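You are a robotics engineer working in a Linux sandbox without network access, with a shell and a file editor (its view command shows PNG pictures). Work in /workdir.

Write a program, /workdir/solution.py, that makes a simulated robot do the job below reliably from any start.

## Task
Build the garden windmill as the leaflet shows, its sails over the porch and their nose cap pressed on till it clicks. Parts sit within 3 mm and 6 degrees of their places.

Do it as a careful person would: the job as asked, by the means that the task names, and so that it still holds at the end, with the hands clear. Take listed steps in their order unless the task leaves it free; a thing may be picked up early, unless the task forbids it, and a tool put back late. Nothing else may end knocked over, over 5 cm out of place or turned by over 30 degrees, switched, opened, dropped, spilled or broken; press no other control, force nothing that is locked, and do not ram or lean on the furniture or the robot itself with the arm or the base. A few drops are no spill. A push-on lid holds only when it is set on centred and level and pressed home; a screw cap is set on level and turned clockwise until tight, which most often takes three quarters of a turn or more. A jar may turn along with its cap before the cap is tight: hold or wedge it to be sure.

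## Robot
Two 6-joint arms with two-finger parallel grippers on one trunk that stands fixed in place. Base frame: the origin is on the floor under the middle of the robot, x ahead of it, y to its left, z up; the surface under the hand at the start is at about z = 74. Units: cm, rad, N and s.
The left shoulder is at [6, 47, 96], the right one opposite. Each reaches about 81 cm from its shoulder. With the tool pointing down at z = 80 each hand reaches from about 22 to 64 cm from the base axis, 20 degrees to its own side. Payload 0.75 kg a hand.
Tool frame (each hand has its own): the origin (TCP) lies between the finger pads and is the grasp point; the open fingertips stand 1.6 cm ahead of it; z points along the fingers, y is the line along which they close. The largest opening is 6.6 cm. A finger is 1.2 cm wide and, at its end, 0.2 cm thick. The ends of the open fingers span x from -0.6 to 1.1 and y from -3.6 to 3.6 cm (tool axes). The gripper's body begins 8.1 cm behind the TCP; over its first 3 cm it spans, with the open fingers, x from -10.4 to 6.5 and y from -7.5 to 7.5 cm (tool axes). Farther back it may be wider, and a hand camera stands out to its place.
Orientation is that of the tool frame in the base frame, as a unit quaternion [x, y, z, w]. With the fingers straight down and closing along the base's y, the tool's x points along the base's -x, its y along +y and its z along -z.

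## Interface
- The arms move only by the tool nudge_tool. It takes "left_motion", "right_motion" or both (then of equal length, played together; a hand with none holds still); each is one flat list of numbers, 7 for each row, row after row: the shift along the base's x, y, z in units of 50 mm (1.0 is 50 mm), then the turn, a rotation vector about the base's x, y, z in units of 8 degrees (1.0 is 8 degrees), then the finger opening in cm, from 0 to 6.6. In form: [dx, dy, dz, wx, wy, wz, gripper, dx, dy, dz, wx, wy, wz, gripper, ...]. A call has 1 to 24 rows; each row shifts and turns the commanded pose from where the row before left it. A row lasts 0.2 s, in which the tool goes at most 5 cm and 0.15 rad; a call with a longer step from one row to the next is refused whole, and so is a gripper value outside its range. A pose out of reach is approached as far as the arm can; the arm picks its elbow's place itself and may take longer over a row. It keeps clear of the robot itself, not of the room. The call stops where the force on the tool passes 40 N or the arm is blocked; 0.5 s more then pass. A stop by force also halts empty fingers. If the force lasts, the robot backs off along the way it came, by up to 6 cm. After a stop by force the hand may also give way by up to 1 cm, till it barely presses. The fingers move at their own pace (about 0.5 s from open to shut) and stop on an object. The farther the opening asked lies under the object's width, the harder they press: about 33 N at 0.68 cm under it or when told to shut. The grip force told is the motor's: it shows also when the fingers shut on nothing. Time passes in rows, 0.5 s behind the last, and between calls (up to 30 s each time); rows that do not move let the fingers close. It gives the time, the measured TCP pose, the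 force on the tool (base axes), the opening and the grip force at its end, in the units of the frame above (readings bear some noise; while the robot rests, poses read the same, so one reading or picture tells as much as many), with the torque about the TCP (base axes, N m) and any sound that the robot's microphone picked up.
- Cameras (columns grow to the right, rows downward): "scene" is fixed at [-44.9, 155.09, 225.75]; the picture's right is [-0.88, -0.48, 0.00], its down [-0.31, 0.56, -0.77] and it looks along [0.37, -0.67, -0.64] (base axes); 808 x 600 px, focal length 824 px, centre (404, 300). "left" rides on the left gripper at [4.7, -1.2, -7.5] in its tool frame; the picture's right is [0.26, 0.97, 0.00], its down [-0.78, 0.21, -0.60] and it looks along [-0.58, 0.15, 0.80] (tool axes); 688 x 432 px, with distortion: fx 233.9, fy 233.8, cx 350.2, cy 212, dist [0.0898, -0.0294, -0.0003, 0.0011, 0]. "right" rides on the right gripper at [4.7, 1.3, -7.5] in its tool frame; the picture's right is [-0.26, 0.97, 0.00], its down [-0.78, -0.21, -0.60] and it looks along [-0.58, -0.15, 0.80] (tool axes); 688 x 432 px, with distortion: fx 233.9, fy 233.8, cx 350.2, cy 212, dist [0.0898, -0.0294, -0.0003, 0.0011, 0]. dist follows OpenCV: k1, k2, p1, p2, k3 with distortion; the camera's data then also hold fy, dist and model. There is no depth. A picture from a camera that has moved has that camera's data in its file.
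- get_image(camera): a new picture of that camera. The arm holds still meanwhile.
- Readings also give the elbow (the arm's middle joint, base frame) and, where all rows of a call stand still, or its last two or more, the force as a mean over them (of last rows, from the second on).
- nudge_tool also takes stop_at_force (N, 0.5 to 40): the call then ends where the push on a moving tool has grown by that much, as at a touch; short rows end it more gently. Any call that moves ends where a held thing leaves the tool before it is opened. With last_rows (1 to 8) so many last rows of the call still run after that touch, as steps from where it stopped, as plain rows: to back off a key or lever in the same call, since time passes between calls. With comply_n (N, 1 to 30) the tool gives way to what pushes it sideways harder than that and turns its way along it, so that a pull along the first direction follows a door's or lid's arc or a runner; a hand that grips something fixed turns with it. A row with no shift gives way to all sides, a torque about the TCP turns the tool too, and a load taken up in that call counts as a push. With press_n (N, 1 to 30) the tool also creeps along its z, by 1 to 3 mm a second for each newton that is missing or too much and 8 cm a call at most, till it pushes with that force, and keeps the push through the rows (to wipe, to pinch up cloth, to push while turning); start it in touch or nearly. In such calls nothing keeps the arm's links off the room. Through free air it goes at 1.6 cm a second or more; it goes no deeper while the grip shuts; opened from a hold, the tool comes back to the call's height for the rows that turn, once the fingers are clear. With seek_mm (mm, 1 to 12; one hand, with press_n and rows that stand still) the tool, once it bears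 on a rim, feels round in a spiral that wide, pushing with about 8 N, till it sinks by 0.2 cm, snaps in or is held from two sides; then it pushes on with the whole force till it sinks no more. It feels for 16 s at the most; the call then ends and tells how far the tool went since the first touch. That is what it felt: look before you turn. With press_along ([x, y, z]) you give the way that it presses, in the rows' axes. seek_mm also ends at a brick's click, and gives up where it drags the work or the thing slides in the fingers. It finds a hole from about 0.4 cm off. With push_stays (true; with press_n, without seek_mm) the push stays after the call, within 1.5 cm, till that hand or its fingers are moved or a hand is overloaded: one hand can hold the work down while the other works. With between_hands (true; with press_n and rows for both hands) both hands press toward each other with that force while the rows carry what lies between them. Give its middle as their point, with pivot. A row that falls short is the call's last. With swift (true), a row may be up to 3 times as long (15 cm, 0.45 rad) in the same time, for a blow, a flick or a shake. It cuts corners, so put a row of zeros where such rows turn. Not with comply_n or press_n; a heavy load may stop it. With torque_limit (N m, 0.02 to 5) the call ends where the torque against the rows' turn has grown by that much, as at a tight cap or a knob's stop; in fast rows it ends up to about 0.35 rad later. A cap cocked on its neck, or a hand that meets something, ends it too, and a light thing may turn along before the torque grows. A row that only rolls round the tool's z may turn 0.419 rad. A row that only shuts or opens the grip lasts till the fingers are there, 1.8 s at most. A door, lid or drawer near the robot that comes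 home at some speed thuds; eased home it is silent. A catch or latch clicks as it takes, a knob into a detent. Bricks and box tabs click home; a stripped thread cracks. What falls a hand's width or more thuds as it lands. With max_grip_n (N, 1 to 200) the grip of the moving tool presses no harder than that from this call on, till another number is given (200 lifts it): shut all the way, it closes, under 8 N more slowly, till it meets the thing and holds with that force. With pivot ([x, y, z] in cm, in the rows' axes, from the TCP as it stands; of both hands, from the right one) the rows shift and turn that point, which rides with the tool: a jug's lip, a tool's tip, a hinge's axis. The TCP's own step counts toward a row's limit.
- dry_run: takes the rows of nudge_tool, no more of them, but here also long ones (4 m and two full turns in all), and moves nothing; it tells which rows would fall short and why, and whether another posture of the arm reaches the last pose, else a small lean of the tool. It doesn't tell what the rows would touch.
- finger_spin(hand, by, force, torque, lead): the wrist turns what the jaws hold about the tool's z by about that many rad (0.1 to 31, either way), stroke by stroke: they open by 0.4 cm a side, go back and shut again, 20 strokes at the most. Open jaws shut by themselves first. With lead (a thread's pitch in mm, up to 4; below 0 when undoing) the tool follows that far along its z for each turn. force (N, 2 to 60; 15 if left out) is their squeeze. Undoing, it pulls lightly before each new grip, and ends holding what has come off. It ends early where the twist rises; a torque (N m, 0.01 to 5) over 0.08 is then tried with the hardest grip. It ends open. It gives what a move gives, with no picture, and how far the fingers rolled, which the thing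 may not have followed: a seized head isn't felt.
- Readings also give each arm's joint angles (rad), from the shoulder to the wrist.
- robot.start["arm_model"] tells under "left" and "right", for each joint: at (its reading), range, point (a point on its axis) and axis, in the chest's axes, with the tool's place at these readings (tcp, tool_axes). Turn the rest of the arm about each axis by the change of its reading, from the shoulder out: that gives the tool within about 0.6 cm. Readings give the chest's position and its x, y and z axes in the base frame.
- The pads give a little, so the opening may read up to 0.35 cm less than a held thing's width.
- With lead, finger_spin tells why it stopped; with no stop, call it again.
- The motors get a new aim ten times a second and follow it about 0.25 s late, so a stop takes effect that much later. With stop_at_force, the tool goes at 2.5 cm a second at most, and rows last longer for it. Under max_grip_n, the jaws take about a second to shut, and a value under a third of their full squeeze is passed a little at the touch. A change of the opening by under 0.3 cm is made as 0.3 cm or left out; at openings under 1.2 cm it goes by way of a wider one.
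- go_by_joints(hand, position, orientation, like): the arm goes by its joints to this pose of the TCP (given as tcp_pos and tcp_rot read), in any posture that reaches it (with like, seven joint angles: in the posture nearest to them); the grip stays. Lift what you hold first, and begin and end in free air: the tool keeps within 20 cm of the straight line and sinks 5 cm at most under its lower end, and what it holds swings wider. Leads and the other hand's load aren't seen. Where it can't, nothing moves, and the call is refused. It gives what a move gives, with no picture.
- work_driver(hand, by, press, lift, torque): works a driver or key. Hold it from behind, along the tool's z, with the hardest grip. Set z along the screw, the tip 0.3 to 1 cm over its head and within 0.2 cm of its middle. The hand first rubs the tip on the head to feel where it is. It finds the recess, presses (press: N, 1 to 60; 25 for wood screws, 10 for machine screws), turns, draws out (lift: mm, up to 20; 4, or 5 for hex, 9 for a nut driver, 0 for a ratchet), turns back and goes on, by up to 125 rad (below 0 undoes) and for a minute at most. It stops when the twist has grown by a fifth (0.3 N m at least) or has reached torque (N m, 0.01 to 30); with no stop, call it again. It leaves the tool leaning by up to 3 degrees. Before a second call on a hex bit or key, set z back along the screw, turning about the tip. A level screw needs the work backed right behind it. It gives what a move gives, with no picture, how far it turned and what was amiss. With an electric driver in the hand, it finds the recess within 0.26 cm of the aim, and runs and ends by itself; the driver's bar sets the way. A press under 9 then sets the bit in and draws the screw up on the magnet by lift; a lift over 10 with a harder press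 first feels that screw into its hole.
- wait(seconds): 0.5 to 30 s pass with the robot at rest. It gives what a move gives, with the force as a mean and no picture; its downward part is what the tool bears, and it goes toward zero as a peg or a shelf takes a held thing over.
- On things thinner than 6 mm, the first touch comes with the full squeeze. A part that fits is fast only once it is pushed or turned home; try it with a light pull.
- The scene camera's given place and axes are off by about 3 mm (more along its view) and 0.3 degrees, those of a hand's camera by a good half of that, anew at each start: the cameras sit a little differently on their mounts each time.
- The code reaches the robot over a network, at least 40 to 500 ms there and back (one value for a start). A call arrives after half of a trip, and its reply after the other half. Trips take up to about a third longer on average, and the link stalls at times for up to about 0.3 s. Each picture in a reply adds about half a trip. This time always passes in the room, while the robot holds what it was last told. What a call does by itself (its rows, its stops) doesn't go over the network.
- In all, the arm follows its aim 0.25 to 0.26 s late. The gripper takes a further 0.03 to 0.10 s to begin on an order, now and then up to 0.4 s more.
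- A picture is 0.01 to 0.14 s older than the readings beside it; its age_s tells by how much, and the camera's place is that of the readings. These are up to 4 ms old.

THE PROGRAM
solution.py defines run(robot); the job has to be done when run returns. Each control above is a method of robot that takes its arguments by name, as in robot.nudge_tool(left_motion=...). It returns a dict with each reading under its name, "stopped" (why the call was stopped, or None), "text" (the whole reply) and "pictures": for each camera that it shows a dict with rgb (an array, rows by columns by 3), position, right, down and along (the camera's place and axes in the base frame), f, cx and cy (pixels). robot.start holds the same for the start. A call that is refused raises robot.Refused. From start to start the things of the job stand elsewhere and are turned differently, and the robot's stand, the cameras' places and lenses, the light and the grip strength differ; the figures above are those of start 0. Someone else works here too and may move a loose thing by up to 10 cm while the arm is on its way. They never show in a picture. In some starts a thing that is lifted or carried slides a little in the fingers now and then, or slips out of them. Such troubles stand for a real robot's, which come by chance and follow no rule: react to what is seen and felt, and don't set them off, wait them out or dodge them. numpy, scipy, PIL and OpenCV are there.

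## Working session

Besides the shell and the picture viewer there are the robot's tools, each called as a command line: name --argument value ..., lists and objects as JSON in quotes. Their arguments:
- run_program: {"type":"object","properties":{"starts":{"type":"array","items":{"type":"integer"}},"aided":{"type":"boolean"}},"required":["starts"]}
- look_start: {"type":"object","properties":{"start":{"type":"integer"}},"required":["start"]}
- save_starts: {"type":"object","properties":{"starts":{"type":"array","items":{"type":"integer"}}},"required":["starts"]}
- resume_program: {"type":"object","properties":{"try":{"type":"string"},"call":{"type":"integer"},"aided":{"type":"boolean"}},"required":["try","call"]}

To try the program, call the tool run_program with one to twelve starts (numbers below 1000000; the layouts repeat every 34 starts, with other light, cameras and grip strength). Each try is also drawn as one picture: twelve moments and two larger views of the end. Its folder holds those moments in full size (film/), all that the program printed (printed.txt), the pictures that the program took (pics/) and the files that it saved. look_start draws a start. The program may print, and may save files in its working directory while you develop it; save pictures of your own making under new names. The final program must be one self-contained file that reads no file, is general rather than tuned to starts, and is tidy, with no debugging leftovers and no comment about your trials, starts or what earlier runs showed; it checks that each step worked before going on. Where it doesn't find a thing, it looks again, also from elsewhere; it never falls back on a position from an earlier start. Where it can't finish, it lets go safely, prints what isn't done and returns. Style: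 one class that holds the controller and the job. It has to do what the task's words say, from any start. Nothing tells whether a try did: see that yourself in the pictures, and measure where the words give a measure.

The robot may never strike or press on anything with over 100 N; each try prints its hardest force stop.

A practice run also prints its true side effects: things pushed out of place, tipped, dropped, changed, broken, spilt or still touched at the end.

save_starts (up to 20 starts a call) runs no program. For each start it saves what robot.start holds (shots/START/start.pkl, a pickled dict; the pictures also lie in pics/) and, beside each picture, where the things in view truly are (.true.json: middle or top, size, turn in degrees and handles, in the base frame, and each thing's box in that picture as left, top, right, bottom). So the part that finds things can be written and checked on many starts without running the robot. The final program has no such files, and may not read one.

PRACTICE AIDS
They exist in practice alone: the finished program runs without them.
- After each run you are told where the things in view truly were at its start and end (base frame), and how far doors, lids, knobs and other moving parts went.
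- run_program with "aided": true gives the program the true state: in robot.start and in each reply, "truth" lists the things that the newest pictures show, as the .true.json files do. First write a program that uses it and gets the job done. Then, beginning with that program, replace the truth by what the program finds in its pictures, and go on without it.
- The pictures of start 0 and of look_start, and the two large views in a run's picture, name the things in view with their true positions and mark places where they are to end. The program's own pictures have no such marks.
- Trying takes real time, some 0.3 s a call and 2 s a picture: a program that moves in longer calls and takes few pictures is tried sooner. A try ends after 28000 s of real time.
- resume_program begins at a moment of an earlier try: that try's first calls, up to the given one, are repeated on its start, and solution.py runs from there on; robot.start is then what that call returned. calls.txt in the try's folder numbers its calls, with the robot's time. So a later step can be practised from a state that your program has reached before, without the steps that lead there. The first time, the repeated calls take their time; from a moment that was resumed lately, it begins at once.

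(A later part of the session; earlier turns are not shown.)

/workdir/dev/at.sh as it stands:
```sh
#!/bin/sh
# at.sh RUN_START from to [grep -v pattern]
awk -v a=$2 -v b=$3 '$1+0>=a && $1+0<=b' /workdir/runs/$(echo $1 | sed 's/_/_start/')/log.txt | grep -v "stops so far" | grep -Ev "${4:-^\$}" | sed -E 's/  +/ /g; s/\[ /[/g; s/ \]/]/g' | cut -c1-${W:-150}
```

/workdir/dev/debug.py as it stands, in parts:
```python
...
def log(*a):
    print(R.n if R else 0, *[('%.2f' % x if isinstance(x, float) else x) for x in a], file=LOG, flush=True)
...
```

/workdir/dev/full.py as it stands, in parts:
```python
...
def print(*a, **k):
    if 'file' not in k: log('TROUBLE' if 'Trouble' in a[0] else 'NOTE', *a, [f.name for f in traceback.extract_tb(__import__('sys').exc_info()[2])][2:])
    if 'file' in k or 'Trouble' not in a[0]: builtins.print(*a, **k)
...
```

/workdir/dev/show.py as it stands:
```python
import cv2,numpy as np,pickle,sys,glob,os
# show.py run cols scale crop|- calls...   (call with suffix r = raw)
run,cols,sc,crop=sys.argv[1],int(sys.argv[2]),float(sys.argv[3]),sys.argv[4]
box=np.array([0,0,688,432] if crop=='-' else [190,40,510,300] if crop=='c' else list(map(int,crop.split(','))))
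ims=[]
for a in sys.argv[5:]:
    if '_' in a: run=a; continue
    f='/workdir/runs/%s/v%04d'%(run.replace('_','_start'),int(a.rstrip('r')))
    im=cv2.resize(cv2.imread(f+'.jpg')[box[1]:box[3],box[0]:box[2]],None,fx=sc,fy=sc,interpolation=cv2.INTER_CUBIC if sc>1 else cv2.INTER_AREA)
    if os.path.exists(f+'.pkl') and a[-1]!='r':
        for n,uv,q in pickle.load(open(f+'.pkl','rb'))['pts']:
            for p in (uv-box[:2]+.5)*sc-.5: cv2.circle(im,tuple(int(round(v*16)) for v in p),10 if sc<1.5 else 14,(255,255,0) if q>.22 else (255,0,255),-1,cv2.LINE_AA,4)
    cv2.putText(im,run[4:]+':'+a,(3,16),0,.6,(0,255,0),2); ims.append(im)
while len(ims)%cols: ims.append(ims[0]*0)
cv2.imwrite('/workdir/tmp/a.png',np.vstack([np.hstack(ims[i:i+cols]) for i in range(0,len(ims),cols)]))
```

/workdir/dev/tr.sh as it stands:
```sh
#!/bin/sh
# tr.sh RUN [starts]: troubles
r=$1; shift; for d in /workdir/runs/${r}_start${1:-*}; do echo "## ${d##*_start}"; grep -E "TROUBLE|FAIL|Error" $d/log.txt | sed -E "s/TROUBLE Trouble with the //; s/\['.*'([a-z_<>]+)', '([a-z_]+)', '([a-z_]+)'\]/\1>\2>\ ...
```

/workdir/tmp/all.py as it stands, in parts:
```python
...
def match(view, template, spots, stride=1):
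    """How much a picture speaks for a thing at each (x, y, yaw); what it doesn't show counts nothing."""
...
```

run_program --starts '[72,73,74,75,76,77,78,79,80,81,98,101]'

```text
start 72: the program ran to its end; ended at 1558 s after 1204 calls; force stops 0; side effects: none; picture: runs/040_start72/film.png
truly, at the start (base frame, cm): windmill foot middle [59.8, -7.4, 77.6], turned 88.0 degrees; porch middle [35.1, 0.2, 75.9], turned 92.0 degrees; stage deck middle [55.8, 14.4, 75.6], turned -103.0 degrees; white railing middle [31.5, 22.7, 76.6], turned -86.0 degrees; white railing middle [32.0, 15.7, 76.6], turned -86.0 degrees; white railing middle [34.9, 22.9, 76.6], turned -86.0 degrees; white railing middle [35.4, 15.9, 76.6], turned -86.0 degrees; white railing middle [38.3, 23.2, 76.6], turned -86.0 degrees; white railing middle [38.8, 16.2, 76.6], turned -86.0 degrees; white railing middle [41.7, 23.4, 76.6], turned -86.0 degrees; white railing middle [42.2, 16.4, 76.6], turned -86.0 degrees; large thatched storey middle [64.4, 32.1, 76.9], turned -13.0 degrees; medium thatched storey middle [44.4, 34.5, 76.8], turned -49.0 degrees; small thatched storey middle [35.6, 47.2, 76.7], turned -157.0 degrees; green cap floor middle [32.9, -18.5, 75.3], turned -101.0 degrees; windshaft middle [30.7, -41.4, 80.0], turned -106.0 degrees
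truly, at the end (base frame, cm): windmill foot middle [33.4, -0.9, 77.6], turned 19.0 degrees; stage deck middle [33.4, -0.9, 81.4], turned -160.0 degrees; white railing middle [30.2, -7.9, 82.2], turned 155.0 degrees; white railing middle [26.2, -3.6, 82.2], turned -70.0 degrees; white railing middle [26.4, 2.3, 82.2], turned 65.0 degrees; white railing middle [30.8, 6.3, 82.2], turned -160.0 degrees; white railing middle [36.6, 6.1, 82.2], turned -25.0 degrees; white railing middle [40.6, 1.8, 82.2], turned -70.0 degrees; white railing middle [40.4, -4.1, 82.2], turned 65.0 degrees; white railing middle [36.0, -8.2, 82.2], turned -159.0 degrees; large thatched storey middle [33.4, -0.9, 84.5], turned -70.0 degrees; medium thatched storey middle [33.5, -0.9, 88.8], turned 20.0 degrees; small thatched storey middle [33.5, -1.0, 92.9], turned 20.0 degrees; green cap floor middle [33.5, -0.9, 95.5], turned 20.0 degrees; cap roof middle [33.5, -0.9, 98.0], turned 19.0 degrees; cream sail pair middle [35.2, -5.9, 96.8], turned 20.0 degrees
The windmill is built and its nose cap has clicked.

start 73: the program ran to its end; ended at 1438 s after 1117 calls; force stops 0; side effects: none; picture: runs/040_start73/film.png
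truly, at the start (base frame, cm): windmill foot middle [53.1, 3.6, 77.6], turned -103.0 degrees; porch middle [33.9, 33.1, 75.9], turned -146.0 degrees; stage deck middle [52.4, 28.1, 75.6], turned 16.0 degrees; white railing middle [30.3, 24.8, 76.6], turned -86.0 degrees; white railing middle [30.9, 17.8, 76.6], turned -86.0 degrees; white railing middle [33.7, 25.0, 76.6], turned -86.0 degrees; white railing middle [34.3, 18.0, 76.6], turned -86.0 degrees; white railing middle [37.1, 25.3, 76.6], turned -86.0 degrees; white railing middle [37.7, 18.3, 76.6], turned -86.0 degrees; white railing middle [40.5, 25.5, 76.6], turned -86.0 degrees; white railing middle [41.0, 18.6, 76.6], turned -86.0 degrees; large thatched storey middle [42.2, 45.1, 76.9], turned 3.0 degrees; medium thatched storey middle [26.2, 49.5, 76.8], turned -59.0 degrees; small thatched storey middle [23.7, 33.8, 76.7], turned -98.0 degrees; green cap floor middle [37.7, -2.7, 75.3], turned -171.0 degrees; windshaft middle [41.9, -42.1, 80.0], turned -102.0 degrees
truly, at the end (base frame, cm): windmill foot middle [36.3, 4.7, 77.6], turned 0.0 degrees; porch middle [36.3, -1.0, 77.3], turned -1.0 degrees; stage deck middle [36.3, 4.7, 81.4], turned -2.0 degrees; white railing middle [36.0, -3.0, 82.2], turned 178.0 degrees; white railing middle [41.5, -1.0, 82.2], turned 43.0 degrees; white railing middle [44.0, 4.5, 82.2], turned 88.0 degrees; white railing middle [41.9, 10.0, 82.2], turned -47.0 degrees; white railing middle [36.6, 12.4, 82.2], turned -2.0 degrees; white railing middle [31.1, 10.3, 82.2], turned -137.0 degrees; white railing middle [28.6, 5.0, 82.2], turned -92.0 degrees; white railing middle [30.7, -0.5, 82.2], turned -47.0 degrees; large thatched storey middle [36.3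, 4.7, 84.5], turned 178.0 degrees; medium thatched storey middle [36.3, 4.8, 88.8], turned 88.0 degrees; small thatched storey middle [36.4, 4.8, 92.9], turned 89.0 degrees; green cap floor middle [36.4, 4.9, 95.5], turned 0.0 degrees; cap roof middle [36.3, 4.9, 98.0], turned 0.0 degrees
The windmill is built and its nose cap has clicked.

start 74: the program ran to its end; ended at 1676 s after 1277 calls; force stops 0; side effects: none; picture: runs/040_start74/film.png
truly, at the start (base frame, cm): windmill foot middle [56.7, -9.4, 77.6], turned -164.0 degrees; porch middle [45.4, 2.5, 75.9], turned -23.0 degrees; stage deck middle [63.2, 12.7, 75.6], turned -112.0 degrees; white railing middle [41.0, 18.7, 76.6], turned -109.0 degrees; white railing middle [38.7, 12.1, 76.6], turned -109.0 degrees; white railing middle [44.2, 17.6, 76.6], turned -109.0 degrees; white railing middle [42.0, 11.0, 76.6], turned -109.0 degrees; white railing middle [47.4, 16.5, 76.6], turned -109.0 degrees; white railing middle [45.2, 9.9, 76.6], turned -109.0 degrees; white railing middle [50.7, 15.4, 76.6], turned -109.0 degrees; white railing middle [48.4, 8.8, 76.6], turned -109.0 degrees; large thatched storey middle [71.8, 28.8, 76.9], turned -2.0 degrees; medium thatched storey middle [60.1, 32.5, 76.8], turned -176.0 degrees; small thatched storey middle [47.3, 31.8, 76.7], turned 95.0 degrees; green cap floor middle [34.0, -20.1, 75.3], turned -67.0 degrees; windshaft middle [31.2, -43.7, 80.0], turned -95.0 degrees
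truly, at the end (base frame, cm): windmill foot middle [39.8, -7.0, 77.6], turned 43.0 degrees; stage deck middle [39.8, -7.0, 81.4], turned -137.0 degrees; white railing middle [45.1, -12.6, 82.2], turned -137.0 degrees; white railing middle [47.5, -7.2, 82.2], turned -91.0 degrees; white railing middle [45.4, -1.7, 82.2], turned -47.0 degrees; white railing middle [39.9, 0.7, 82.2], turned -2.0 degrees; white railing middle [34.5, -1.5, 82.2], turned -136.0 degrees; white railing middle [32.1, -6.8, 82.2], turned -92.0 degrees; white railing middle [34.2, -12.3, 82.2], turned -47.0 degrees; white railing middle [39.6, -14.7, 82.2], turned 179.0 degrees; large thatched storey middle [39.8, -7.0, 84.5], turned -46.0 degrees; medium thatched storey middle [39.8, -7.0, 88.8], turned -136.0 degrees; small thatched storey middle [39.9, -7.0, 92.9], turned 134.0 degrees; green cap floor middle [39.9, -6.9, 95.5], turned 44.0 degrees; cap roof middle [39.9, -7.0, 98.0], turned 43.0 degrees; cream sail pair middle [43.5, -10.8, 96.8], turned 44.0 degrees
The windmill is built and its nose cap has clicked.

start 75: the program ran to its end; ended at 1227 s after 995 calls; force stops 0; side effects: none; picture: runs/040_start75/film.png
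truly, at the start (base frame, cm): windmill foot middle [48.5, 3.7, 77.6], turned -75.0 degrees; porch middle [24.2, 0.1, 75.9], turned 155.0 degrees; stage deck middle [46.7, 28.3, 75.6], turned -4.0 degrees; white railing middle [23.5, 31.2, 76.6], turned -96.0 degrees; white railing middle [22.8, 24.2, 76.6], turned -96.0 degrees; white railing middle [26.9, 30.8, 76.6], turned -96.0 degrees; white railing middle [26.2, 23.8, 76.6], turned -96.0 degrees; white railing middle [30.3, 30.4, 76.6], turned -96.0 degrees; white railing middle [29.5, 23.4, 76.6], turned -96.0 degrees; white railing middle [33.7, 30.0, 76.6], turned -96.0 degrees; white railing middle [32.9, 23.1, 76.6], turned -96.0 degrees; large thatched storey middle [58.3, 53.3, 76.9], turned -148.0 degrees; medium thatched storey middle [41.4, 44.1, 76.8], turned -83.0 degrees; small thatched storey middle [29.7, 48.0, 76.7], turned 121.0 degrees; green cap floor middle [33.7, -6.3, 75.3], turned -136.0 degrees; windshaft middle [34.1, -40.0, 80.0], turned -113.0 degrees
truly, at the end (base frame, cm): windmill foot middle [37.3, 8.2, 77.6], turned -58.0 degrees; porch middle [32.4, 5.2, 77.3], turned -58.0 degrees; stage deck middle [37.2, 8.2, 81.4], turned -148.0 degrees; white railing middle [29.7, 10.0, 82.2], turned -103.0 degrees; white railing middle [33.2, 14.8, 82.2], turned 32.0 degrees; white railing middle [39.0, 15.7, 82.2], turned -13.0 degrees; white railing middle [44.7, 6.5, 82.2], turned 77.0 degrees; white railing middle [41.3, 1.7, 82.2], turned -148.0 degrees; white railing middle [35.5, 0.7, 82.2], turned 167.0 degrees; white railing middle [30.7, 4.1, 82.2], turned 122.0 degrees; large thatched storey middle [37.3, 8.2, 84.5], turned 122.0 degrees; medium thatched storey middle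 [37.3, 8.2, 88.8], turned 122.0 degrees; small thatched storey middle [37.2, 8.1, 92.9], turned -58.0 degrees; green cap floor middle [37.3, 8.2, 95.5], turned -57.0 degrees; cap roof middle [37.3, 8.2, 98.0], turned -57.0 degrees; cream sail pair middle [32.9, 5.3, 96.8], turned 124.0 degrees
The windmill is built and its nose cap has clicked.

start 76: the program ran to its end; ended at 1756 s after 1187 calls; force stops 0; side effects: none; picture: runs/040_start76/film.png
truly, at the start (base frame, cm): windmill foot middle [57.2, 3.2, 77.6], turned -19.0 degrees; porch middle [42.4, 11.9, 75.9], turned -48.0 degrees; stage deck middle [55.2, 25.7, 75.6], turned -92.0 degrees; white railing middle [33.2, 27.2, 76.6], turned -90.0 degrees; white railing middle [33.3, 20.2, 76.6], turned -90.0 degrees; white railing middle [36.6, 27.3, 76.6], turned -90.0 degrees; white railing middle [36.7, 20.3, 76.6], turned -90.0 degrees; white railing middle [40.0, 27.3, 76.6], turned -90.0 degrees; white railing middle [40.1, 20.3, 76.6], turned -90.0 degrees; white railing middle [43.4, 27.3, 76.6], turned -90.0 degrees; white railing middle [43.5, 20.3, 76.6], turned -90.0 degrees; large thatched storey middle [59.7, 41.4, 76.9], turned 89.0 degrees; medium thatched storey middle [72.0, 31.0, 76.8], turned -66.0 degrees; small thatched storey middle [43.6, 43.8, 76.7], turned -119.0 degrees; green cap floor middle [38.3, -6.6, 75.3], turned 89.0 degrees; windshaft middle [39.0, -40.2, 80.0], turned -116.0 degrees
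truly, at the end (base frame, cm): windmill foot middle [40.1, 4.9, 77.6], turned 0.0 degrees; porch middle [40.1, -0.8, 77.3], turned 0.0 degrees; stage deck middle [40.1, 4.9, 81.4], turned -179.0 degrees; white railing middle [40.2, -2.8, 82.2], turned -179.0 degrees; white railing middle [45.6, -0.4, 82.2], turned -134.0 degrees; white railing middle [47.7, 5.0, 82.2], turned 91.0 degrees; white railing middle [45.3, 10.5, 82.2], turned 136.0 degrees; white railing middle [39.9, 12.6, 82.2], turned -179.0 degrees; white railing middle [34.5, 10.2, 82.2], turned 46.0 degrees; white railing middle [32.4, 4.7, 82.2], turned 91.0 degrees; white railing middle [34.8, -0.7, 82.2], turned 137.0 degrees; large thatched storey middle [40.1, 4.9, 84.5], turned 1.0 degrees; medium thatched storey middle [40.1, 4.9, 88.8], turned -89.0 degrees; small thatched storey middle [40.1, 4.9, 92.9], turned 1.0 degrees; green cap floor middle [40.1, 4.9, 95.5], turned 0.0 degrees; cap roof middle [40.0, 4.9, 98.0], turned 0.0 degrees
The windmill is built and its nose cap has clicked.

start 77: the program ran to its end; ended at 1588 s after 1163 calls; force stops 0; side effects: none; picture: runs/040_start77/film.png
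truly, at the start (base frame, cm): windmill foot middle [42.4, 3.2, 77.6], turned -158.0 degrees; porch middle [36.1, -28.7, 75.9], turned -169.0 degrees; stage deck middle [45.5, 23.1, 75.6], turned -76.0 degrees; white railing middle [23.4, 21.3, 76.6], turned -83.0 degrees; white railing middle [24.2, 14.3, 76.6], turned -83.0 degrees; white railing middle [26.8, 21.7, 76.6], turned -83.0 degrees; white railing middle [27.6, 14.7, 76.6], turned -83.0 degrees; white railing middle [30.2, 22.1, 76.6], turned -83.0 degrees; white railing middle [31.0, 15.1, 76.6], turned -83.0 degrees; white railing middle [33.5, 22.5, 76.6], turned -83.0 degrees; white railing middle [34.3, 15.5, 76.6], turned -83.0 degrees; large thatched storey middle [28.3, 50.9, 76.9], turned -70.0 degrees; medium thatched storey middle [45.1, 44.8, 76.8], turned -112.0 degrees; small thatched storey middle [29.2, 34.7, 76.7], turned 59.0 degrees; green cap floor middle [65.6, -22.1, 75.3], turned -137.0 degrees; windshaft middle [41.0, -37.1, 80.0], turned -89.0 degrees
truly, at the end (base frame, cm): windmill foot middle [33.3, -1.1, 77.6], turned 20.0 degrees; stage deck middle [33.3, -1.1, 81.4], turned 20.0 degrees; white railing middle [30.0, -8.0, 82.2], turned 155.0 degrees; white railing middle [26.0, -3.6, 82.2], turned -70.0 degrees; white railing middle [26.3, 2.2, 82.2], turned 65.0 degrees; white railing middle [30.7, 6.2, 82.2], turned -160.0 degrees; white railing middle [36.6, 5.9, 82.2], turned 155.0 degrees; white railing middle [40.6, 1.6, 82.2], turned -70.0 degrees; white railing middle [40.3, -4.3, 82.2], turned -115.0 degrees; white railing middle [36.0, -8.3, 82.2], turned 20.0 degrees; large thatched storey middle [33.4, -1.1, 84.5], turned 110.0 degrees; medium thatched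 storey middle [33.4, -1.1, 88.8], turned -70.0 degrees; small thatched storey middle [33.4, -1.1, 92.9], turned 110.0 degrees; green cap floor middle [33.3, -1.0, 95.5], turned 20.0 degrees; cap roof middle [33.3, -1.1, 98.0], turned 20.0 degrees; cream sail pair middle [35.1, -6.0, 96.8], turned -159.0 degrees
The windmill is built and its nose cap has clicked.

start 78: the program ran to its end; ended at 1243 s after 1086 calls; force stops 0; side effects: none; picture: runs/040_start78/film.png
truly, at the start (base frame, cm): windmill foot middle [43.0, -12.4, 77.6], turned -101.0 degrees; porch middle [25.9, -15.0, 75.9], turned 57.0 degrees; stage deck middle [56.2, 8.1, 75.6], turned 139.0 degrees; white railing middle [27.8, 13.7, 76.6], turned -101.0 degrees; white railing middle [26.4, 6.8, 76.6], turned -101.0 degrees; white railing middle [31.1, 13.0, 76.6], turned -101.0 degrees; white railing middle [29.8, 6.2, 76.6], turned -101.0 degrees; white railing middle [34.5, 12.4, 76.6], turned -101.0 degrees; white railing middle [33.1, 5.5, 76.6], turned -101.0 degrees; white railing middle [37.8, 11.7, 76.6], turned -101.0 degrees; white railing middle [36.4, 4.9, 76.6], turned -101.0 degrees; large thatched storey middle [67.9, 31.5, 76.9], turned 116.0 degrees; medium thatched storey middle [50.9, 34.6, 76.8], turned -161.0 degrees; small thatched storey middle [33.1, 23.0, 76.7], turned -90.0 degrees; green cap floor middle [28.6, -5.8, 75.3], turned 170.0 degrees; windshaft middle [23.8, -54.1, 80.0], turned -117.0 degrees
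truly, at the end (base frame, cm): windmill foot middle [38.9, -10.6, 77.6], turned -83.0 degrees; stage deck middle [38.9, -10.6, 81.4], turned 97.0 degrees; white railing middle [31.3, -11.5, 82.2], turned 97.0 degrees; white railing middle [34.3, -16.7, 82.2], turned -38.0 degrees; white railing middle [45.0, -15.3, 82.2], turned -127.0 degrees; white railing middle [46.6, -9.6, 82.2], turned -83.0 degrees; white railing middle [43.7, -4.4, 82.2], turned -38.0 degrees; white railing middle [38.0, -3.0, 82.2], turned 7.0 degrees; white railing middle [32.8, -5.9, 82.2], turned -128.0 degrees; large thatched storey middle [39.0, -10.6, 84.5], turned 7.0 degrees; medium thatched storey middle [39.0, -10.6, 88.8], turned -173.0 degrees; small thatched storey middle [39.0, -10.6, 92.9], turned 98.0 degrees; green cap floor middle [39.0, -10.6, 95.5], turned -82.0 degrees; windshaft middle [36.6, -10.9, 96.8], turned -82.0 degrees; cap roof middle [39.0, -10.6, 98.0], turned -82.0 degrees; cream sail pair middle [33.8, -11.4, 96.8], turned 98.0 degrees
The windmill is built and its nose cap has clicked.

start 79: the program ran to its end; ended at 1301 s after 1149 calls; force stops 0; side effects: none; picture: runs/040_start79/film.png
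truly, at the start (base frame, cm): windmill foot middle [50.7, -17.3, 77.6], turned -102.0 degrees; porch middle [29.5, -16.1, 75.9], turned 151.0 degrees; stage deck middle [64.1, 12.4, 75.6], turned -97.0 degrees; white railing middle [34.1, 10.1, 76.6], turned -105.0 degrees; white railing middle [32.3, 3.3, 76.6], turned -105.0 degrees; white railing middle [37.3, 9.2, 76.6], turned -105.0 degrees; white railing middle [35.5, 2.4, 76.6], turned -105.0 degrees; white railing middle [40.6, 8.3, 76.6], turned -105.0 degrees; white railing middle [38.8, 1.6, 76.6], turned -105.0 degrees; white railing middle [43.9, 7.4, 76.6], turned -105.0 degrees; white railing middle [42.1, 0.7, 76.6], turned -105.0 degrees; large thatched storey middle [63.8, 33.6, 76.9], turned 125.0 degrees; medium thatched storey middle [49.9, 19.6, 76.8], turned -105.0 degrees; small thatched storey middle [46.8, 32.0, 76.7], turned -165.0 degrees; green cap floor middle [28.9, -39.3, 75.3], turned -101.0 degrees; windshaft middle [30.6, -53.5, 80.0], turned -77.0 degrees
truly, at the end (base frame, cm): windmill foot middle [36.6, -13.3, 77.6], turned -101.0 degrees; stage deck middle [36.6, -13.3, 81.4], turned 168.0 degrees; white railing middle [29.1, -11.6, 82.2], turned -102.0 degrees; white railing middle [30.1, -17.4, 82.2], turned 123.0 degrees; white railing middle [34.9, -20.8, 82.2], turned 168.0 degrees; white railing middle [40.8, -19.7, 82.2], turned -147.0 degrees; white railing middle [44.1, -14.9, 82.2], turned -102.0 degrees; white railing middle [43.0, -9.1, 82.2], turned -57.0 degrees; white railing middle [38.2, -5.8, 82.2], turned -12.0 degrees; white railing middle [32.4, -6.8, 82.2], turned 33.0 degrees; large thatched storey middle [36.6, -13.3, 84.5], turned 79.0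 degrees; medium thatched storey middle [36.6, -13.3, 88.8], turned -101.0 degrees; small thatched storey middle [36.6, -13.3, 92.9], turned 171.0 degrees; green cap floor middle [36.7, -13.3, 95.5], turned -100.0 degrees; windshaft middle [34.2, -12.9, 96.8], turned -100.0 degrees; cap roof middle [36.6, -13.3, 98.0], turned -100.0 degrees
The windmill is built and its nose cap has clicked.

start 80: the program ran to its end; ended at 1434 s after 1118 calls; force stops 0; side effects: none; picture: runs/040_start80/film.png
truly, at the start (base frame, cm): windmill foot middle [56.5, -0.1, 77.6], turned 109.0 degrees; porch middle [45.6, -4.5, 75.9], turned 62.0 degrees; stage deck middle [48.3, 23.7, 75.6], turned -71.0 degrees; white railing middle [24.6, 22.4, 76.6], turned -81.0 degrees; white railing middle [25.7, 15.5, 76.6], turned -81.0 degrees; white railing middle [28.0, 22.9, 76.6], turned -81.0 degrees; white railing middle [29.0, 16.0, 76.6], turned -81.0 degrees; white railing middle [31.3, 23.4, 76.6], turned -81.0 degrees; white railing middle [32.4, 16.5, 76.6], turned -81.0 degrees; white railing middle [34.7, 24.0, 76.6], turned -81.0 degrees; white railing middle [35.8, 17.0, 76.6], turned -81.0 degrees; large thatched storey middle [57.9, 45.8, 76.9], turned 68.0 degrees; medium thatched storey middle [32.4, 37.8, 76.8], turned 46.0 degrees; small thatched storey middle [28.8, 1.5, 76.7], turned -12.0 degrees; green cap floor middle [38.2, -14.3, 75.3], turned 157.0 degrees; windshaft middle [42.7, -36.0, 80.0], turned -79.0 degrees
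truly, at the end (base frame, cm): windmill foot middle [36.0, 2.4, 77.6], turned 22.0 degrees; stage deck middle [36.1, 2.5, 81.4], turned -158.0 degrees; white railing middle [33.1, -4.6, 82.2], turned 157.0 degrees; white railing middle [28.9, -0.5, 82.2], turned -67.0 degrees; white railing middle [29.0, 5.4, 82.2], turned 67.0 degrees; white railing middle [33.1, 9.6, 82.2], turned -157.0 degrees; white railing middle [39.0, 9.6, 82.2], turned -22.0 degrees; white railing middle [43.1, 5.4, 82.2], turned -68.0 degrees; white railing middle [39.0, -4.6, 82.2], turned 22.0 degrees; large thatched storey middle [36.1, 2.5, 84.5], turned 22.0 degrees; medium thatched storey middle [36.1, 2.5, 88.8], turned 113.0 degrees; small thatched storey middle [36.1, 2.6, 92.9], turned 113.0 degrees; green cap floor middle [36.1, 2.7, 95.5], turned 23.0 degrees; cap roof middle [36.0, 2.7, 98.0], turned 23.0 degrees; cream sail pair middle [38.1, -2.3, 96.8], turned -157.0 degrees; red sail pair middle [38.6, -3.4, 96.8], turned 110.0 degrees
Not done: finial.

start 81: the program ran to its end; ended at 1658 s after 1209 calls; force stops 0; side effects: none; picture: runs/040_start81/film.png
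truly, at the start (base frame, cm): windmill foot middle [50.5, -4.9, 77.6], turned 153.0 degrees; porch middle [29.6, -26.4, 75.9], turned 71.0 degrees; stage deck middle [55.1, 16.8, 75.6], turned -1.0 degrees; white railing middle [29.8, 21.7, 76.6], turned -74.0 degrees; white railing middle [31.8, 15.0, 76.6], turned -74.0 degrees; white railing middle [33.1, 22.6, 76.6], turned -74.0 degrees; white railing middle [35.1, 15.9, 76.6], turned -74.0 degrees; white railing middle [36.4, 23.6, 76.6], turned -74.0 degrees; white railing middle [38.3, 16.9, 76.6], turned -74.0 degrees; white railing middle [39.6, 24.5, 76.6], turned -74.0 degrees; white railing middle [41.6, 17.8, 76.6], turned -74.0 degrees; large thatched storey middle [72.5, 36.3, 76.9], turned -167.0 degrees; medium thatched storey middle [56.6, 36.0, 76.8], turned -86.0 degrees; small thatched storey middle [38.6, 40.1, 76.7], turned 67.0 degrees; green cap floor middle [32.9, -8.6, 75.3], turned -166.0 degrees; windshaft middle [29.4, -39.3, 80.0], turned -97.0 degrees
truly, at the end (base frame, cm): windmill foot middle [30.8, -0.2, 77.6], turned 24.0 degrees; stage deck middle [30.8, -0.2, 81.4], turned -66.0 degrees; white railing middle [23.8, -3.3, 82.2], turned -66.0 degrees; white railing middle [23.6, 2.6, 82.2], turned 70.0 degrees; white railing middle [27.6, 6.8, 82.2], turned 24.0 degrees; white railing middle [33.5, 7.1, 82.2], turned -21.0 degrees; white railing middle [37.8, 3.0, 82.2], turned -66.0 degrees; white railing middle [37.9, -2.8, 82.2], turned 69.0 degrees; white railing middle [33.9, -7.2, 82.2], turned -155.0 degrees; large thatched storey middle [30.9, -0.2, 84.5], turned -156.0 degrees; medium thatched storey middle [30.9, -0.2, 88.8], turned -156.0 degrees; small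 thatched storey middle [30.9, -0.3, 92.9], turned 114.0 degrees; green cap floor middle [30.9, -0.2, 95.5], turned 23.0 degrees; cap roof middle [30.9, -0.2, 98.0], turned 22.0 degrees; cream sail pair middle [32.9, -5.0, 96.8], turned 21.0 degrees; red sail pair middle [33.4, -6.1, 96.8], turned 113.0 degrees
The windmill is built and its nose cap has clicked.

start 98: the program ran to its end; ended at 1268 s after 1122 calls; force stops 0; side effects: none; picture: runs/040_start98/film.png
truly, at the start (base frame, cm): windmill foot middle [46.6, -9.2, 77.6], turned -103.0 degrees; porch middle [47.7, -24.6, 75.9], turned -41.0 degrees; stage deck middle [58.7, 11.6, 75.6], turned -109.0 degrees; white railing middle [35.0, 16.5, 76.6], turned -100.0 degrees; white railing middle [33.8, 9.6, 76.6], turned -100.0 degrees; white railing middle [38.4, 15.9, 76.6], turned -100.0 degrees; white railing middle [37.1, 9.0, 76.6], turned -100.0 degrees; white railing middle [41.7, 15.3, 76.6], turned -100.0 degrees; white railing middle [40.5, 8.4, 76.6], turned -100.0 degrees; white railing middle [45.1, 14.7, 76.6], turned -100.0 degrees; white railing middle [43.8, 7.8, 76.6], turned -100.0 degrees; large thatched storey middle [71.6, 31.3, 76.9], turned 83.0 degrees; medium thatched storey middle [45.8, 35.2, 76.8], turned 75.0 degrees; small thatched storey middle [39.3, 26.0, 76.7], turned -87.0 degrees; green cap floor middle [26.0, -12.4, 75.3], turned -102.0 degrees; windshaft middle [38.9, -55.4, 80.0], turned -105.0 degrees
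truly, at the end (base frame, cm): windmill foot middle [33.8, -7.3, 77.6], turned -7.0 degrees; stage deck middle [33.8, -7.2, 81.4], turned 173.0 degrees; white railing middle [27.7, -11.9, 82.2], turned 128.0 degrees; white railing middle [26.2, -6.2, 82.2], turned 83.0 degrees; white railing middle [29.1, -1.2, 82.2], turned 38.0 degrees; white railing middle [34.8, 0.4, 82.2], turned -7.0 degrees; white railing middle [39.9, -2.5, 82.2], turned -52.0 degrees; white railing middle [41.5, -8.2, 82.2], turned -97.0 degrees; white railing middle [38.5, -13.4, 82.2], turned -142.0 degrees; white railing middle [32.9, -14.9, 82.2], turned -7.0 degrees; large thatched storey middle [33.8, -7.2, 84.5], turned -7.0 degrees; medium thatched storey middle [33.8, -7.2, 88.8], turned 83.0 degrees; small thatched storey middle [33.8, -7.2, 92.9], turned 84.0 degrees; green cap floor middle [33.8, -7.2, 95.5], turned -5.0 degrees; cap roof middle [33.7, -7.2, 98.0], turned -5.0 degrees; cream sail pair middle [33.3, -12.4, 96.8], turned 174.0 degrees
The windmill is built and its nose cap has clicked.

start 101: the program ran to its end; ended at 1740 s after 989 calls; force stops 0; side effects: none; picture: runs/040_start101/film.png
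truly, at the start (base frame, cm): windmill foot middle [48.9, -1.4, 77.6], turned -71.0 degrees; porch middle [31.1, -1.9, 75.9], turned 40.0 degrees; stage deck middle [55.5, 20.1, 75.6], turned -171.0 degrees; white railing middle [23.5, 19.0, 76.6], turned -89.0 degrees; white railing middle [23.7, 12.0, 76.6], turned -89.0 degrees; white railing middle [26.9, 19.0, 76.6], turned -89.0 degrees; white railing middle [27.1, 12.0, 76.6], turned -89.0 degrees; white railing middle [30.3, 19.1, 76.6], turned -89.0 degrees; white railing middle [30.5, 12.1, 76.6], turned -89.0 degrees; white railing middle [33.7, 19.2, 76.6], turned -89.0 degrees; white railing middle [33.9, 12.2, 76.6], turned -89.0 degrees; large thatched storey middle [48.4, 40.4, 76.9], turned 39.0 degrees; medium thatched storey middle [36.2, 35.9, 76.8], turned -71.0 degrees; small thatched storey middle [25.0, 38.8, 76.7], turned 95.0 degrees; green cap floor middle [34.9, -20.0, 75.3], turned -169.0 degrees; windshaft middle [42.6, -43.7, 80.0], turned -48.0 degrees
truly, at the end (base frame, cm): windmill foot middle [44.7, 0.0, 77.6], turned -19.0 degrees; stage deck middle [44.7, 0.0, 81.4], turned 162.0 degrees; white railing middle [37.9, -3.5, 82.2], turned 117.0 degrees; white railing middle [37.4, 2.3, 82.2], turned 72.0 degrees; white railing middle [41.3, 6.9, 82.2], turned -153.0 degrees; white railing middle [47.1, 7.3, 82.2], turned 162.0 degrees; white railing middle [51.6, 3.5, 82.2], turned 117.0 degrees; white railing middle [52.0, -2.5, 82.2], turned -108.0 degrees; white railing middle [48.2, -6.9, 82.2], turned -153.0 degrees; white railing middle [42.3, -7.3, 82.2], turned 162.0 degrees; large thatched storey middle [44.7, 0.0, 84.5], turned 162.0 degrees; medium thatched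 storey middle [44.7, 0.0, 88.8], turned 163.0 degrees; small thatched storey middle [44.7, 0.0, 92.9], turned -108.0 degrees; green cap floor middle [44.7, 0.1, 95.5], turned -19.0 degrees; cap roof middle [44.7, 0.1, 98.0], turned -20.0 degrees; cream sail pair middle [43.0, -4.9, 96.8], turned -20.0 degrees
The windmill is built and its nose cap has clicked.
```

```bash
cd /workdir; dev/tr.sh 040 | cut -c1-170; for d in runs/040_start*; do echo $d $(grep -h " dome " $d/log.txt | cut -c1-75 | tr -s ' ') "|" $(grep -B1 -A1 "heard: snap" $d/log.txt | grep press | awk '{print $3,$4,$NF}'); done
```

```text
## 101
## 72
1039 nose: the nose is not where it was. carry>take>reach_for
## 73
## 74
95 foot: the foot is not where it was. ['place_foot', 'slide_foot', 'reach_for']
614 railing 5: the railing 5 does not sit right. carry>deliver>confirm
## 75
645 roof: the roof is not where it was. carry>take>reach_for
## 76
## 77
53 foot: the foot is not where it was. ['place_foot', 'slide_foot', 'reach_for']
## 78
632 floor: the floor is not where it was. carry>take>reach_for
## 79
## 80
1079 finial: the finial does not sit right. carry>deliver>confirm
1116 finial: no hand can take the finial to its place. ['advance'] 1116 1116 1116 1116 1116 1116 1116 1116 1116 1116
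## 81
## 98
runs/040_start101 | 14.00 0.01 17.05 16.00 0.16 14.68
runs/040_start72 1113 dome [ 0.05 0. -0.01 0. -0. -0. ] [-0.03 -0.02 0.18 0.01 -0 | 16.00 0.18 15.73 18.00 0.26 16.01
runs/040_start73 1027 dome [ 0.02 0.01 0.02 0. 0. -0. ] [-0.02 -0.01 0.21 0. 0 | 16.00 0.13 15.52 18.00 0.19 16.35
runs/040_start74 1184 dome [ 0.06 0.11 -0.04 0. 0. -0. ] [ 0.01 -0.01 0.16 -0. 0 | 18.00 0.12 22.17 20.00 0.22 15.91
runs/040_start75 914 dome [ 0.02 0.02 -0.01 -0. -0. 0. ] [-0.01 -0.02 0.14 0.01 -0. | 14.00 0.12 15.30 16.00 0.19 18.88
runs/040_start76 1088 dome [-0.06 0.02 0.04 -0. 0. 0. ] [-0.01 -0.02 0.28 -0. -0 | 14.00 0.44 18.71 14.00 0.46 18.69
runs/040_start77 1088 dome [-0.05 0.03 0.02 0. -0. 0. ] [ 0.01 -0.02 0.17 0.01 0 | 12.00 0.08 10.65 14.00 0.21 12.38
runs/040_start78 1004 dome [-0.05 -0.12 0.02 0. -0. 0. ] [-0.01 -0.01 0.15 -0. -0 | 14.00 0.21 14.22 16.00 0.30 22.47
runs/040_start79 1064 dome [-0.15 0.01 0.09 -0. -0. 0. ] [ 0. -0.01 0.21 0.01 0 | 16.00 0.22 15.24 18.00 0.28 16.24
runs/040_start80 1019 dome [ 0.05 -0.09 0. 0. -0. -0. ] [ 0.03 -0. 0.15 -0. 0 | 20.00 0.16 17.64 22.00 0.23 26.49
runs/040_start81 1109 dome [ 0.03 0.01 -0.04 0. -0. -0. ] [ 0.02 0. 0.16 0.01 -0 | 18.00 0.14 16.01 20.00 0.23 18.54
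runs/040_start98 1037 dome [-0.1 0.03 -0. 0. 0. 0. ] [-0. -0.03 0.2 0.01 0 | 16.00 0.24 14.32 18.00 0.30 16.91
```

```bash
cd /workdir; W=170 dev/at.sh 040_80 1040 1116 | grep -v "TROUBLE.*no hand\|=====" | head -70
```

```text
1042 look right red:39 cre:46 lar:56 dec:22 med:39 rai1:39 sma:33 roo:46 flo:53 rai4:64 nos:62
1043 look left red:43 roo:50 dec:36 flo:43 cre:61 med:59 lar:62 rai3:65 rai8:46 rai7:56 rai4:66
1043 left nose True [0. 0.02 0.03 -0. -0. -0.]
1043 plan finial to roof skew 0.00 right 0.37 1.40 0.50
1046 look right blo:82 fin:54
1050 look right blo:81 fin:53
1050 at grip [0.07 -0.02 -0.02 0.01 0.01 -0.]
1053 look right blo:61 fin:36
1053 held 1.24 [-0.03 0.01 -0.02 0.01 -0. 0.]
1057 look right red:40 dec:35 roo:52 cre:60 rac:52 nos:67 rai2:52 rai3:66 rai4:57 rai6:71 rai7:55 fin:48
1061 look right red:42 roo:47 dec:31 cre:58 rac:53 nos:67 rai2:68 rai4:53 rai3:62 rai6:65 rai7:53 fin:48
1061 hover [0. 0. 1.35] [-0.06 0.03 1.33 0. -0. 0.] [0.03 0. 0.06]
1062 lower [0.12 0.04 1.04 0. -0. -0.] [-0. 0. 0.]
1063 lower [0.09 -0.04 0.86 0. -0. -0.] [-0. 0. 0.]
1064 lower [-0.02 -0.03 0.51 -0. -0. -0.] [-0. 0. 0.]
1065 lower [-0.06 -0.06 0.16 -0. 0. 0.] [-0. 0. 0.]
1066 lower [-0.06 -0.04 0.04 -0. 0. 0.] [-0. 0. 0.]
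1067 lower [-0.01 -0.1 -0.16 -0. -0. -0.] [-0. 0. 0.]
1068 look right red:41 roo:51 dec:32 cre:54 rac:49 nos:70 rai3:59 rai7:54 rai6:64 fin:56
1070 NOTE heard: thud, thud
1073 look right cre:32 red:46 dec:37 roo:55 foo:39 rac:50 lar:38 rai8:51 rai3:60 rai6:75 rai7:72 fin:4
1073 left finial False [0. 0. 0. -0. 0. 0.]
1077 look left cre:44 red:50 roo:48 fin:7
1079 look left cre:39 dec:26 rac:52 roo:57 foo:29 red:34 flo:47 lar:62 med:52 sma:69 rai5:52 rai4:56 rai8:56 fin:3
1079 review finial -2
1079 TROUBLE Trouble with the finial: the finial does not sit right. ['advance', '<genexpr>', 'carry', 'deliver', 'confirm']
1081 look left cre:29 red:41 roo:47 flo:57 nos:67 fin:5
1084 look left cre:53 roo:40 dec:31 rac:56 flo:45 red:36 lar:65 nos:55 rai5:49 rai1:64 rai6:58 rai4:65 fin:6
1084 review finial -2
1092 cand red [61.76 3.06] -75.62 0.15 0.07 1.00
1092 cand red [61.9 3.15] -75.14 0.14 0.07 1.00
1092 cand red [62.19 3.08] -63.71 0.16 0.10 1.00
1092 cand red [62.12 3.17] -63.88 0.15 0.08 1.00
1116 cand red [63.66 2.13] -124.50 0.02 0.16 1.00
1116 cand red [63.73 2.16] -122.69 0.02 0.19 1.00
1116 cand red [65.96 3.62] -139.69 0.39 0.50 0.00
```

```bash
cd /workdir/dev; python show.py 040_80 3 3 250,60,450,260 1053 1057 1061 1068 1068r 1073r;  grep -E "^(106[0-9]) " ../runs/040_start80/edge.txt | awk '{print $1,$4, $(NF-5),$(NF-4),$(NF-3)}'
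```

```text
1060 poise 5.40000 11.80000 4.60000
1062 lower -4.50000 -9.40000 -3.90000
1063 lower 4.90000 11.70000 3.00000
1064 lower 4.80000 9.90000 2.10000
1065 lower 5.40000 13.40000 2.10000
1066 lower 4.50000 12.00000 3.20000
1067 lower -0.60000 -2.30000 -1.10000
```

View /workdir/tmp/a.png

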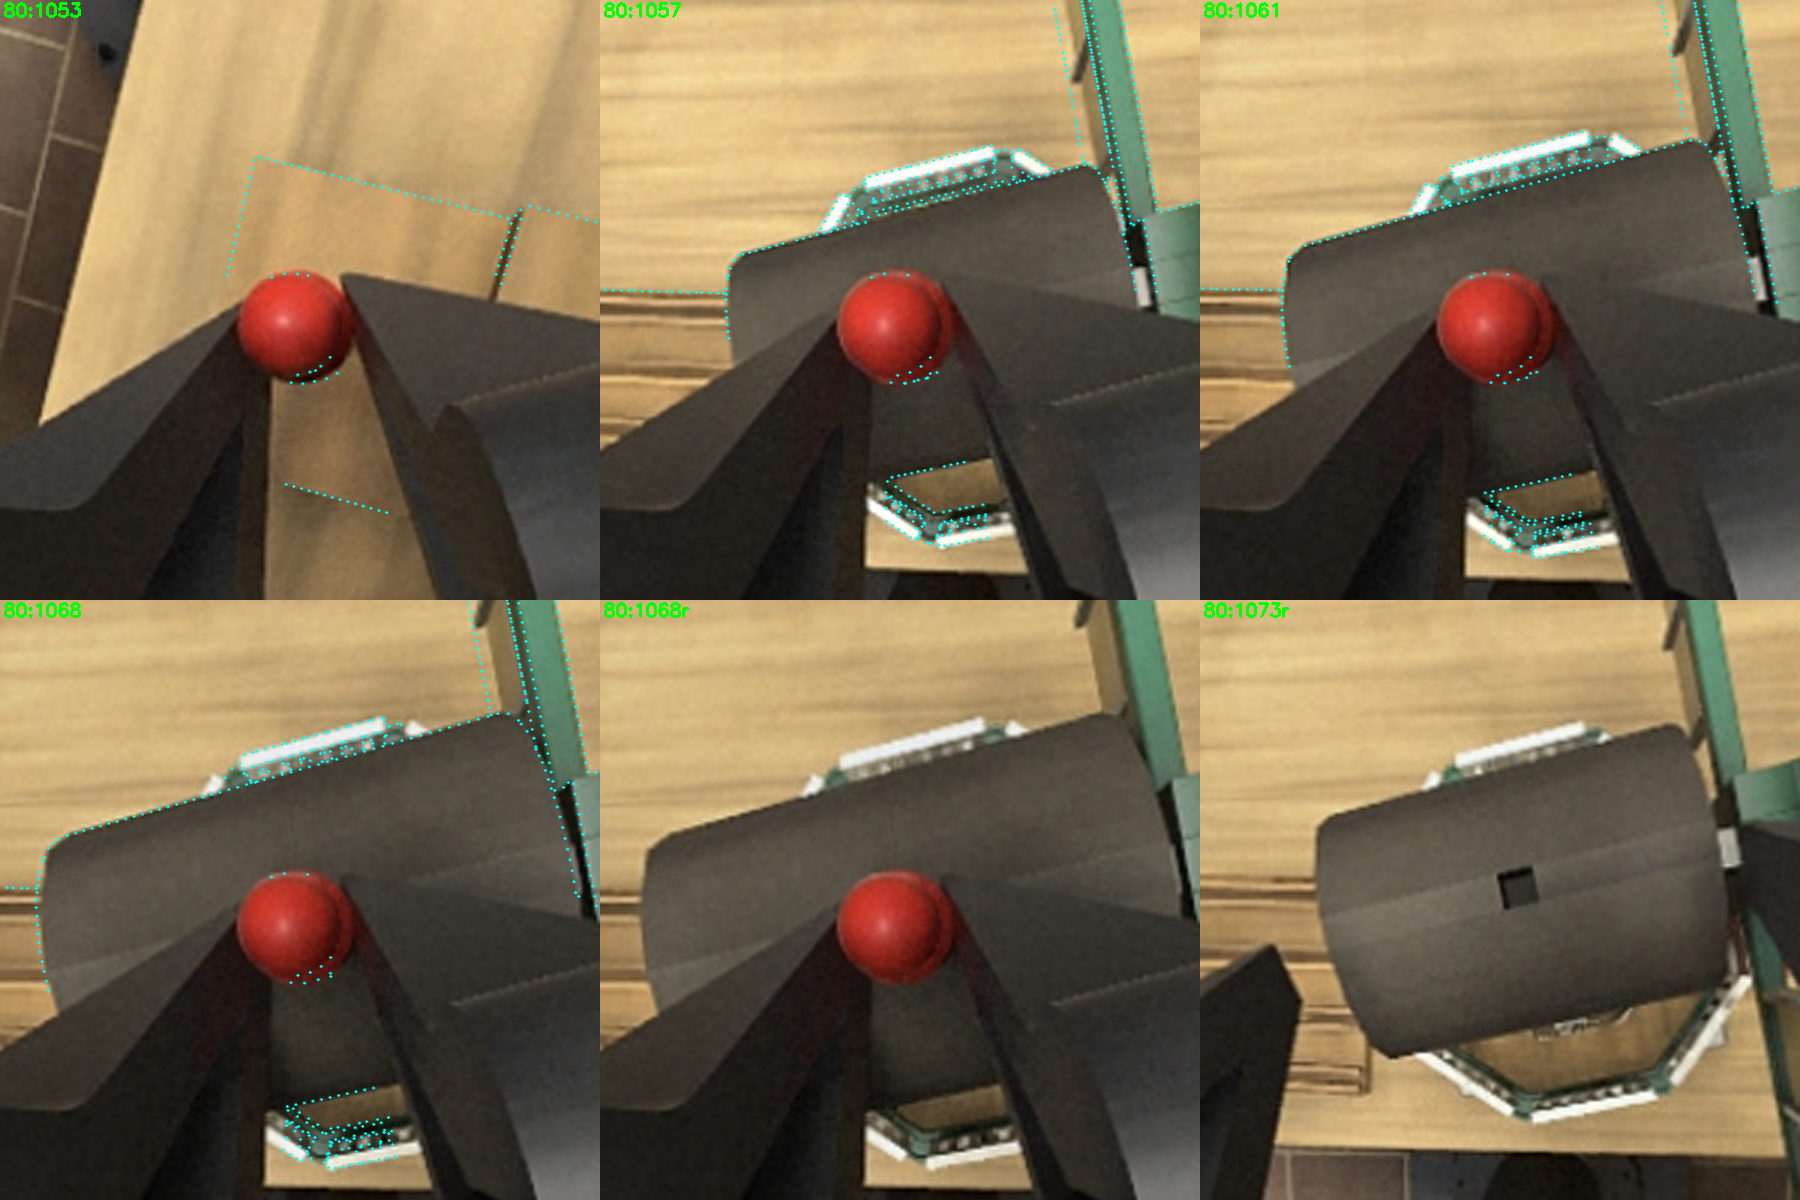

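```bash
cd /workdir; cat > tmp/d7.py <<'E'
import re,glob,numpy as np
num=lambda l:[float(x) for x in re.findall(r'-?\d+\.?\d*',l)]
out=[]
for d in sorted(glob.glob('/workdir/runs/03[678]_start*')+glob.glob('/workdir/runs/040_start*')):
    L=open(d+'/log.txt').read().split('\n'); cur=None; low=[]
    for l in L:
        if ' plan ' in l: cur=l.split()[2:5:2]+[l.split()[-1]]; low=[]
        elif ' lower ' in l: low.append(num(l))
        elif re.match(r'\d+ left finial',l) and low: out.append((low[-1][3],d[-11:],cur[1:],low[-1][1:3],[x[3] for x in low[-4:]],l.split()[3],num(l)[3]))
for o in sorted(out): print(*o)
E
python tmp/d7.py; sed -n 1066,1073p runs/040_start80/calls.txt
```

```text
-0.28 036_start44 ['block', '0.50'] [0.07, -0.07] [-0.09, -0.23, -0.25, -0.28] True -0.04
-0.25 036_start45 ['block', '0.34'] [-0.2, 0.06] [-0.11, -0.24, -0.24, -0.25] True -0.05
-0.16 040_start80 ['roof', '0.50'] [-0.01, -0.1] [0.51, 0.16, 0.04, -0.16] False 0.0
-0.15 036_start46 ['block', '0.17'] [0.14, 0.83] [0.21, -0.04, -0.06, -0.15] False -0.0
-0.14 040_start80 ['block', '0.17'] [0.16, 0.08] [0.95, 0.58, 0.18, -0.14] True -0.05
-0.13 036_start46 ['roof', '0.50'] [0.13, 0.24] [0.15, -0.12, -0.13, -0.13] True -0.02
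-0.11 036_start44 ['roof', '0.50'] [0.17, -0.07] [0.16, -0.11, -0.11, -0.11] True -0.02
-0.11 037_start55 ['roof', '0.50'] [0.04, 0.1] [0.85, 0.4, 0.18, -0.11] True 0.01
-0.1 038_start71 ['block', '0.17'] [0.2, -0.09] [0.98, 0.59, 0.24, -0.1] True 0.02
-0.1 40_start101 ['block', '0.34'] [-0.01, -0.01] [0.97, 0.59, 0.27, -0.1] True 0.01
-0.09 036_start38 ['roof', '0.50'] [0.09, 0.02] [0.41, -0.07, -0.08, -0.09] True 0.02
-0.09 036_start43 ['roof', '0.17'] [-0.06, 0.07] [0.15, -0.06, -0.08, -0.09] True -0.05
-0.09 037_start54 ['roof', '-0.34'] [-0.02, -0.01] [0.94, 0.56, 0.14, -0.09] True -0.07
-0.09 038_start71 ['roof', '0.34'] [-0.01, 0.04] [1.01, 0.62, 0.24, -0.09] True 0.01
-0.07 037_start52 ['roof', '-0.17'] [-0.03, 0.14] [1.13, 0.88, 0.35, -0.07] True -0.07
-0.07 038_start65 ['block', '0.17'] [-0.03, -0.03] [0.97, 0.62, 0.23, -0.07] True -0.03
-0.07 040_start74 ['block', '0.34'] [-0.0, -0.01] [0.93, 0.59, 0.21, -0.07] True -0.05
-0.07 040_start77 ['roof', '-0.34'] [-0.0, 0.07] [0.72, 0.66, 0.13, -0.07] True -0.08
-0.06 036_start45 ['roof', '0.34'] [-0.04, 0.12] [0.1, -0.07, -0.08, -0.06] True -0.02
-0.06 037_start51 ['roof', '0.17'] [-0.14, -0.05] [0.7, 0.49, 0.13, -0.06] True -0.0
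-0.06 038_start61 ['roof', '0.34'] [-0.08, -0.04] [0.8, 0.41, 0.1, -0.06] True -0.05
-0.06 040_start72 ['roof', '-0.34'] [0.02, 0.01] [0.94, 0.4, 0.27, -0.06] True -0.06
-0.06 040_start78 ['block', '0.50'] [0.09, 0.02] [1.02, 0.63, 0.26, -0.06] True -0.05
-0.06 040_start98 ['roof', '0.17'] [-0.08, -0.06] [0.86, 0.62, 0.33, -0.06] True 0.02
-0.05 037_start52 ['block', '-0.00'] [-0.04, 0.02] [0.89, 0.5, 0.11, -0.05] True -0.03
-0.05 037_start57 ['roof', '-0.34'] [0.06, 0.05] [0.97, 0.29, -0.05] True -0.05
-0.04 038_start62 ['block', '0.77'] [0.13, -0.26] [0.95, 0.57, 0.23, -0.04] True -0.07
-0.04 040_start73 ['roof', '0.64'] [-0.03, 0.15] [0.69, 0.4, 0.16, -0.04] True 0.0
-0.04 040_start74 ['roof', '0.34'] [-0.01, 0.08] [0.76, 0.32, 0.06, -0.04] True 0.01
-0.04 040_start78 ['roof', '0.50'] [-0.02, -0.02] [0.81, 0.53, 0.05, -0.04] True 0.03
-0.04 040_start81 ['roof', '0.34'] [-0.04, -0.06] [0.96, 0.56, 0.07, -0.04] True 0.03
-0.03 037_start48 ['roof', '-0.34'] [-0.05, 0.04] [1.01, 0.6, 0.33, -0.03] True -0.07
-0.03 037_start50 ['roof', '-0.34'] [0.04, 0.11] [0.97, 0.56, 0.2, -0.03] True -0.07
-0.03 038_start62 ['roof', '0.34'] [-0.11, 0.09] [0.78, 0.58, 0.1, -0.03] True 0.02
-0.03 038_start65 ['roof', '0.34'] [-0.07, -0.0] [1.02, 0.59, 0.36, -0.03] True 0.03
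-0.02 038_start63 ['roof', '-0.17'] [0.04, 0.04] [0.83, 0.42, -0.02] True -0.06
-0.02 038_start66 ['roof', '-0.34'] [-0.18, -0.11] [0.46, 0.3, 0.19, -0.02] True -0.08
-0.02 038_start70 ['roof', '-0.50'] [0.04, 0.05] [0.71, 0.39, 0.13, -0.02] True -0.06
-0.01 040_start76 ['roof', '-0.77'] [-0.11, 0.0] [0.89, 0.49, 0.45, -0.01] True -0.02
-0.01 040_start79 ['roof', '0.34'] [0.05, 0.1] [0.99, 0.7, 0.37, -0.01] True 0.04
-0.0 037_start49 ['roof', '0.64'] [0.07, -0.05] [0.88, 0.31, -0.0] True -0.06
0.0 037_start59 ['roof', '0.34'] [-0.0, 0.12] [1.09, 0.72, 0.25, 0.0] True -0.0
-0.0 038_start69 ['roof', '0.17'] [0.0, -0.01] [0.94, 0.49, 0.05, -0.0] True -0.01
0.0 040_start79 ['block', '0.34'] [-0.18, 0.38] [1.03, 0.66, 0.31, 0.0] True -0.07
0.0 38_start102 ['roof', '0.34'] [0.02, 0.04] [0.82, 0.39, 0.32, 0.0] True 0.05
0.01 037_start56 ['roof', '0.34'] [-0.03, 0.02] [1.09, 0.68, 0.19, 0.01] True -0.01
0.01 040_start75 ['roof', '-0.34'] [0.07, 0.06] [0.79, 0.33, 0.01] True -0.04
0.03 037_start58 ['roof', '0.17'] [-0.03, 0.01] [1.04, 0.64, 0.32, 0.03] True -0.07
0.03 038_start60 ['roof', '0.64'] [0.08, -0.03] [1.09, 0.67, 0.48, 0.03] True -0.02
0.04 40_start101 ['roof', '0.64'] [-0.08, 0.04] [0.63, 0.33, 0.06, 0.04] True -0.02
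1066 1319.1 s go_by_joints
1067 1320.1 s go_by_joints
1068 1320.2 s get_image
1069 1321.5 s go_by_joints
1070 1322.5 s nudge_tool
1071 1324.5 s nudge_tool
1072 1325.6 s nudge_tool
1073 1325.7 s get_image
```

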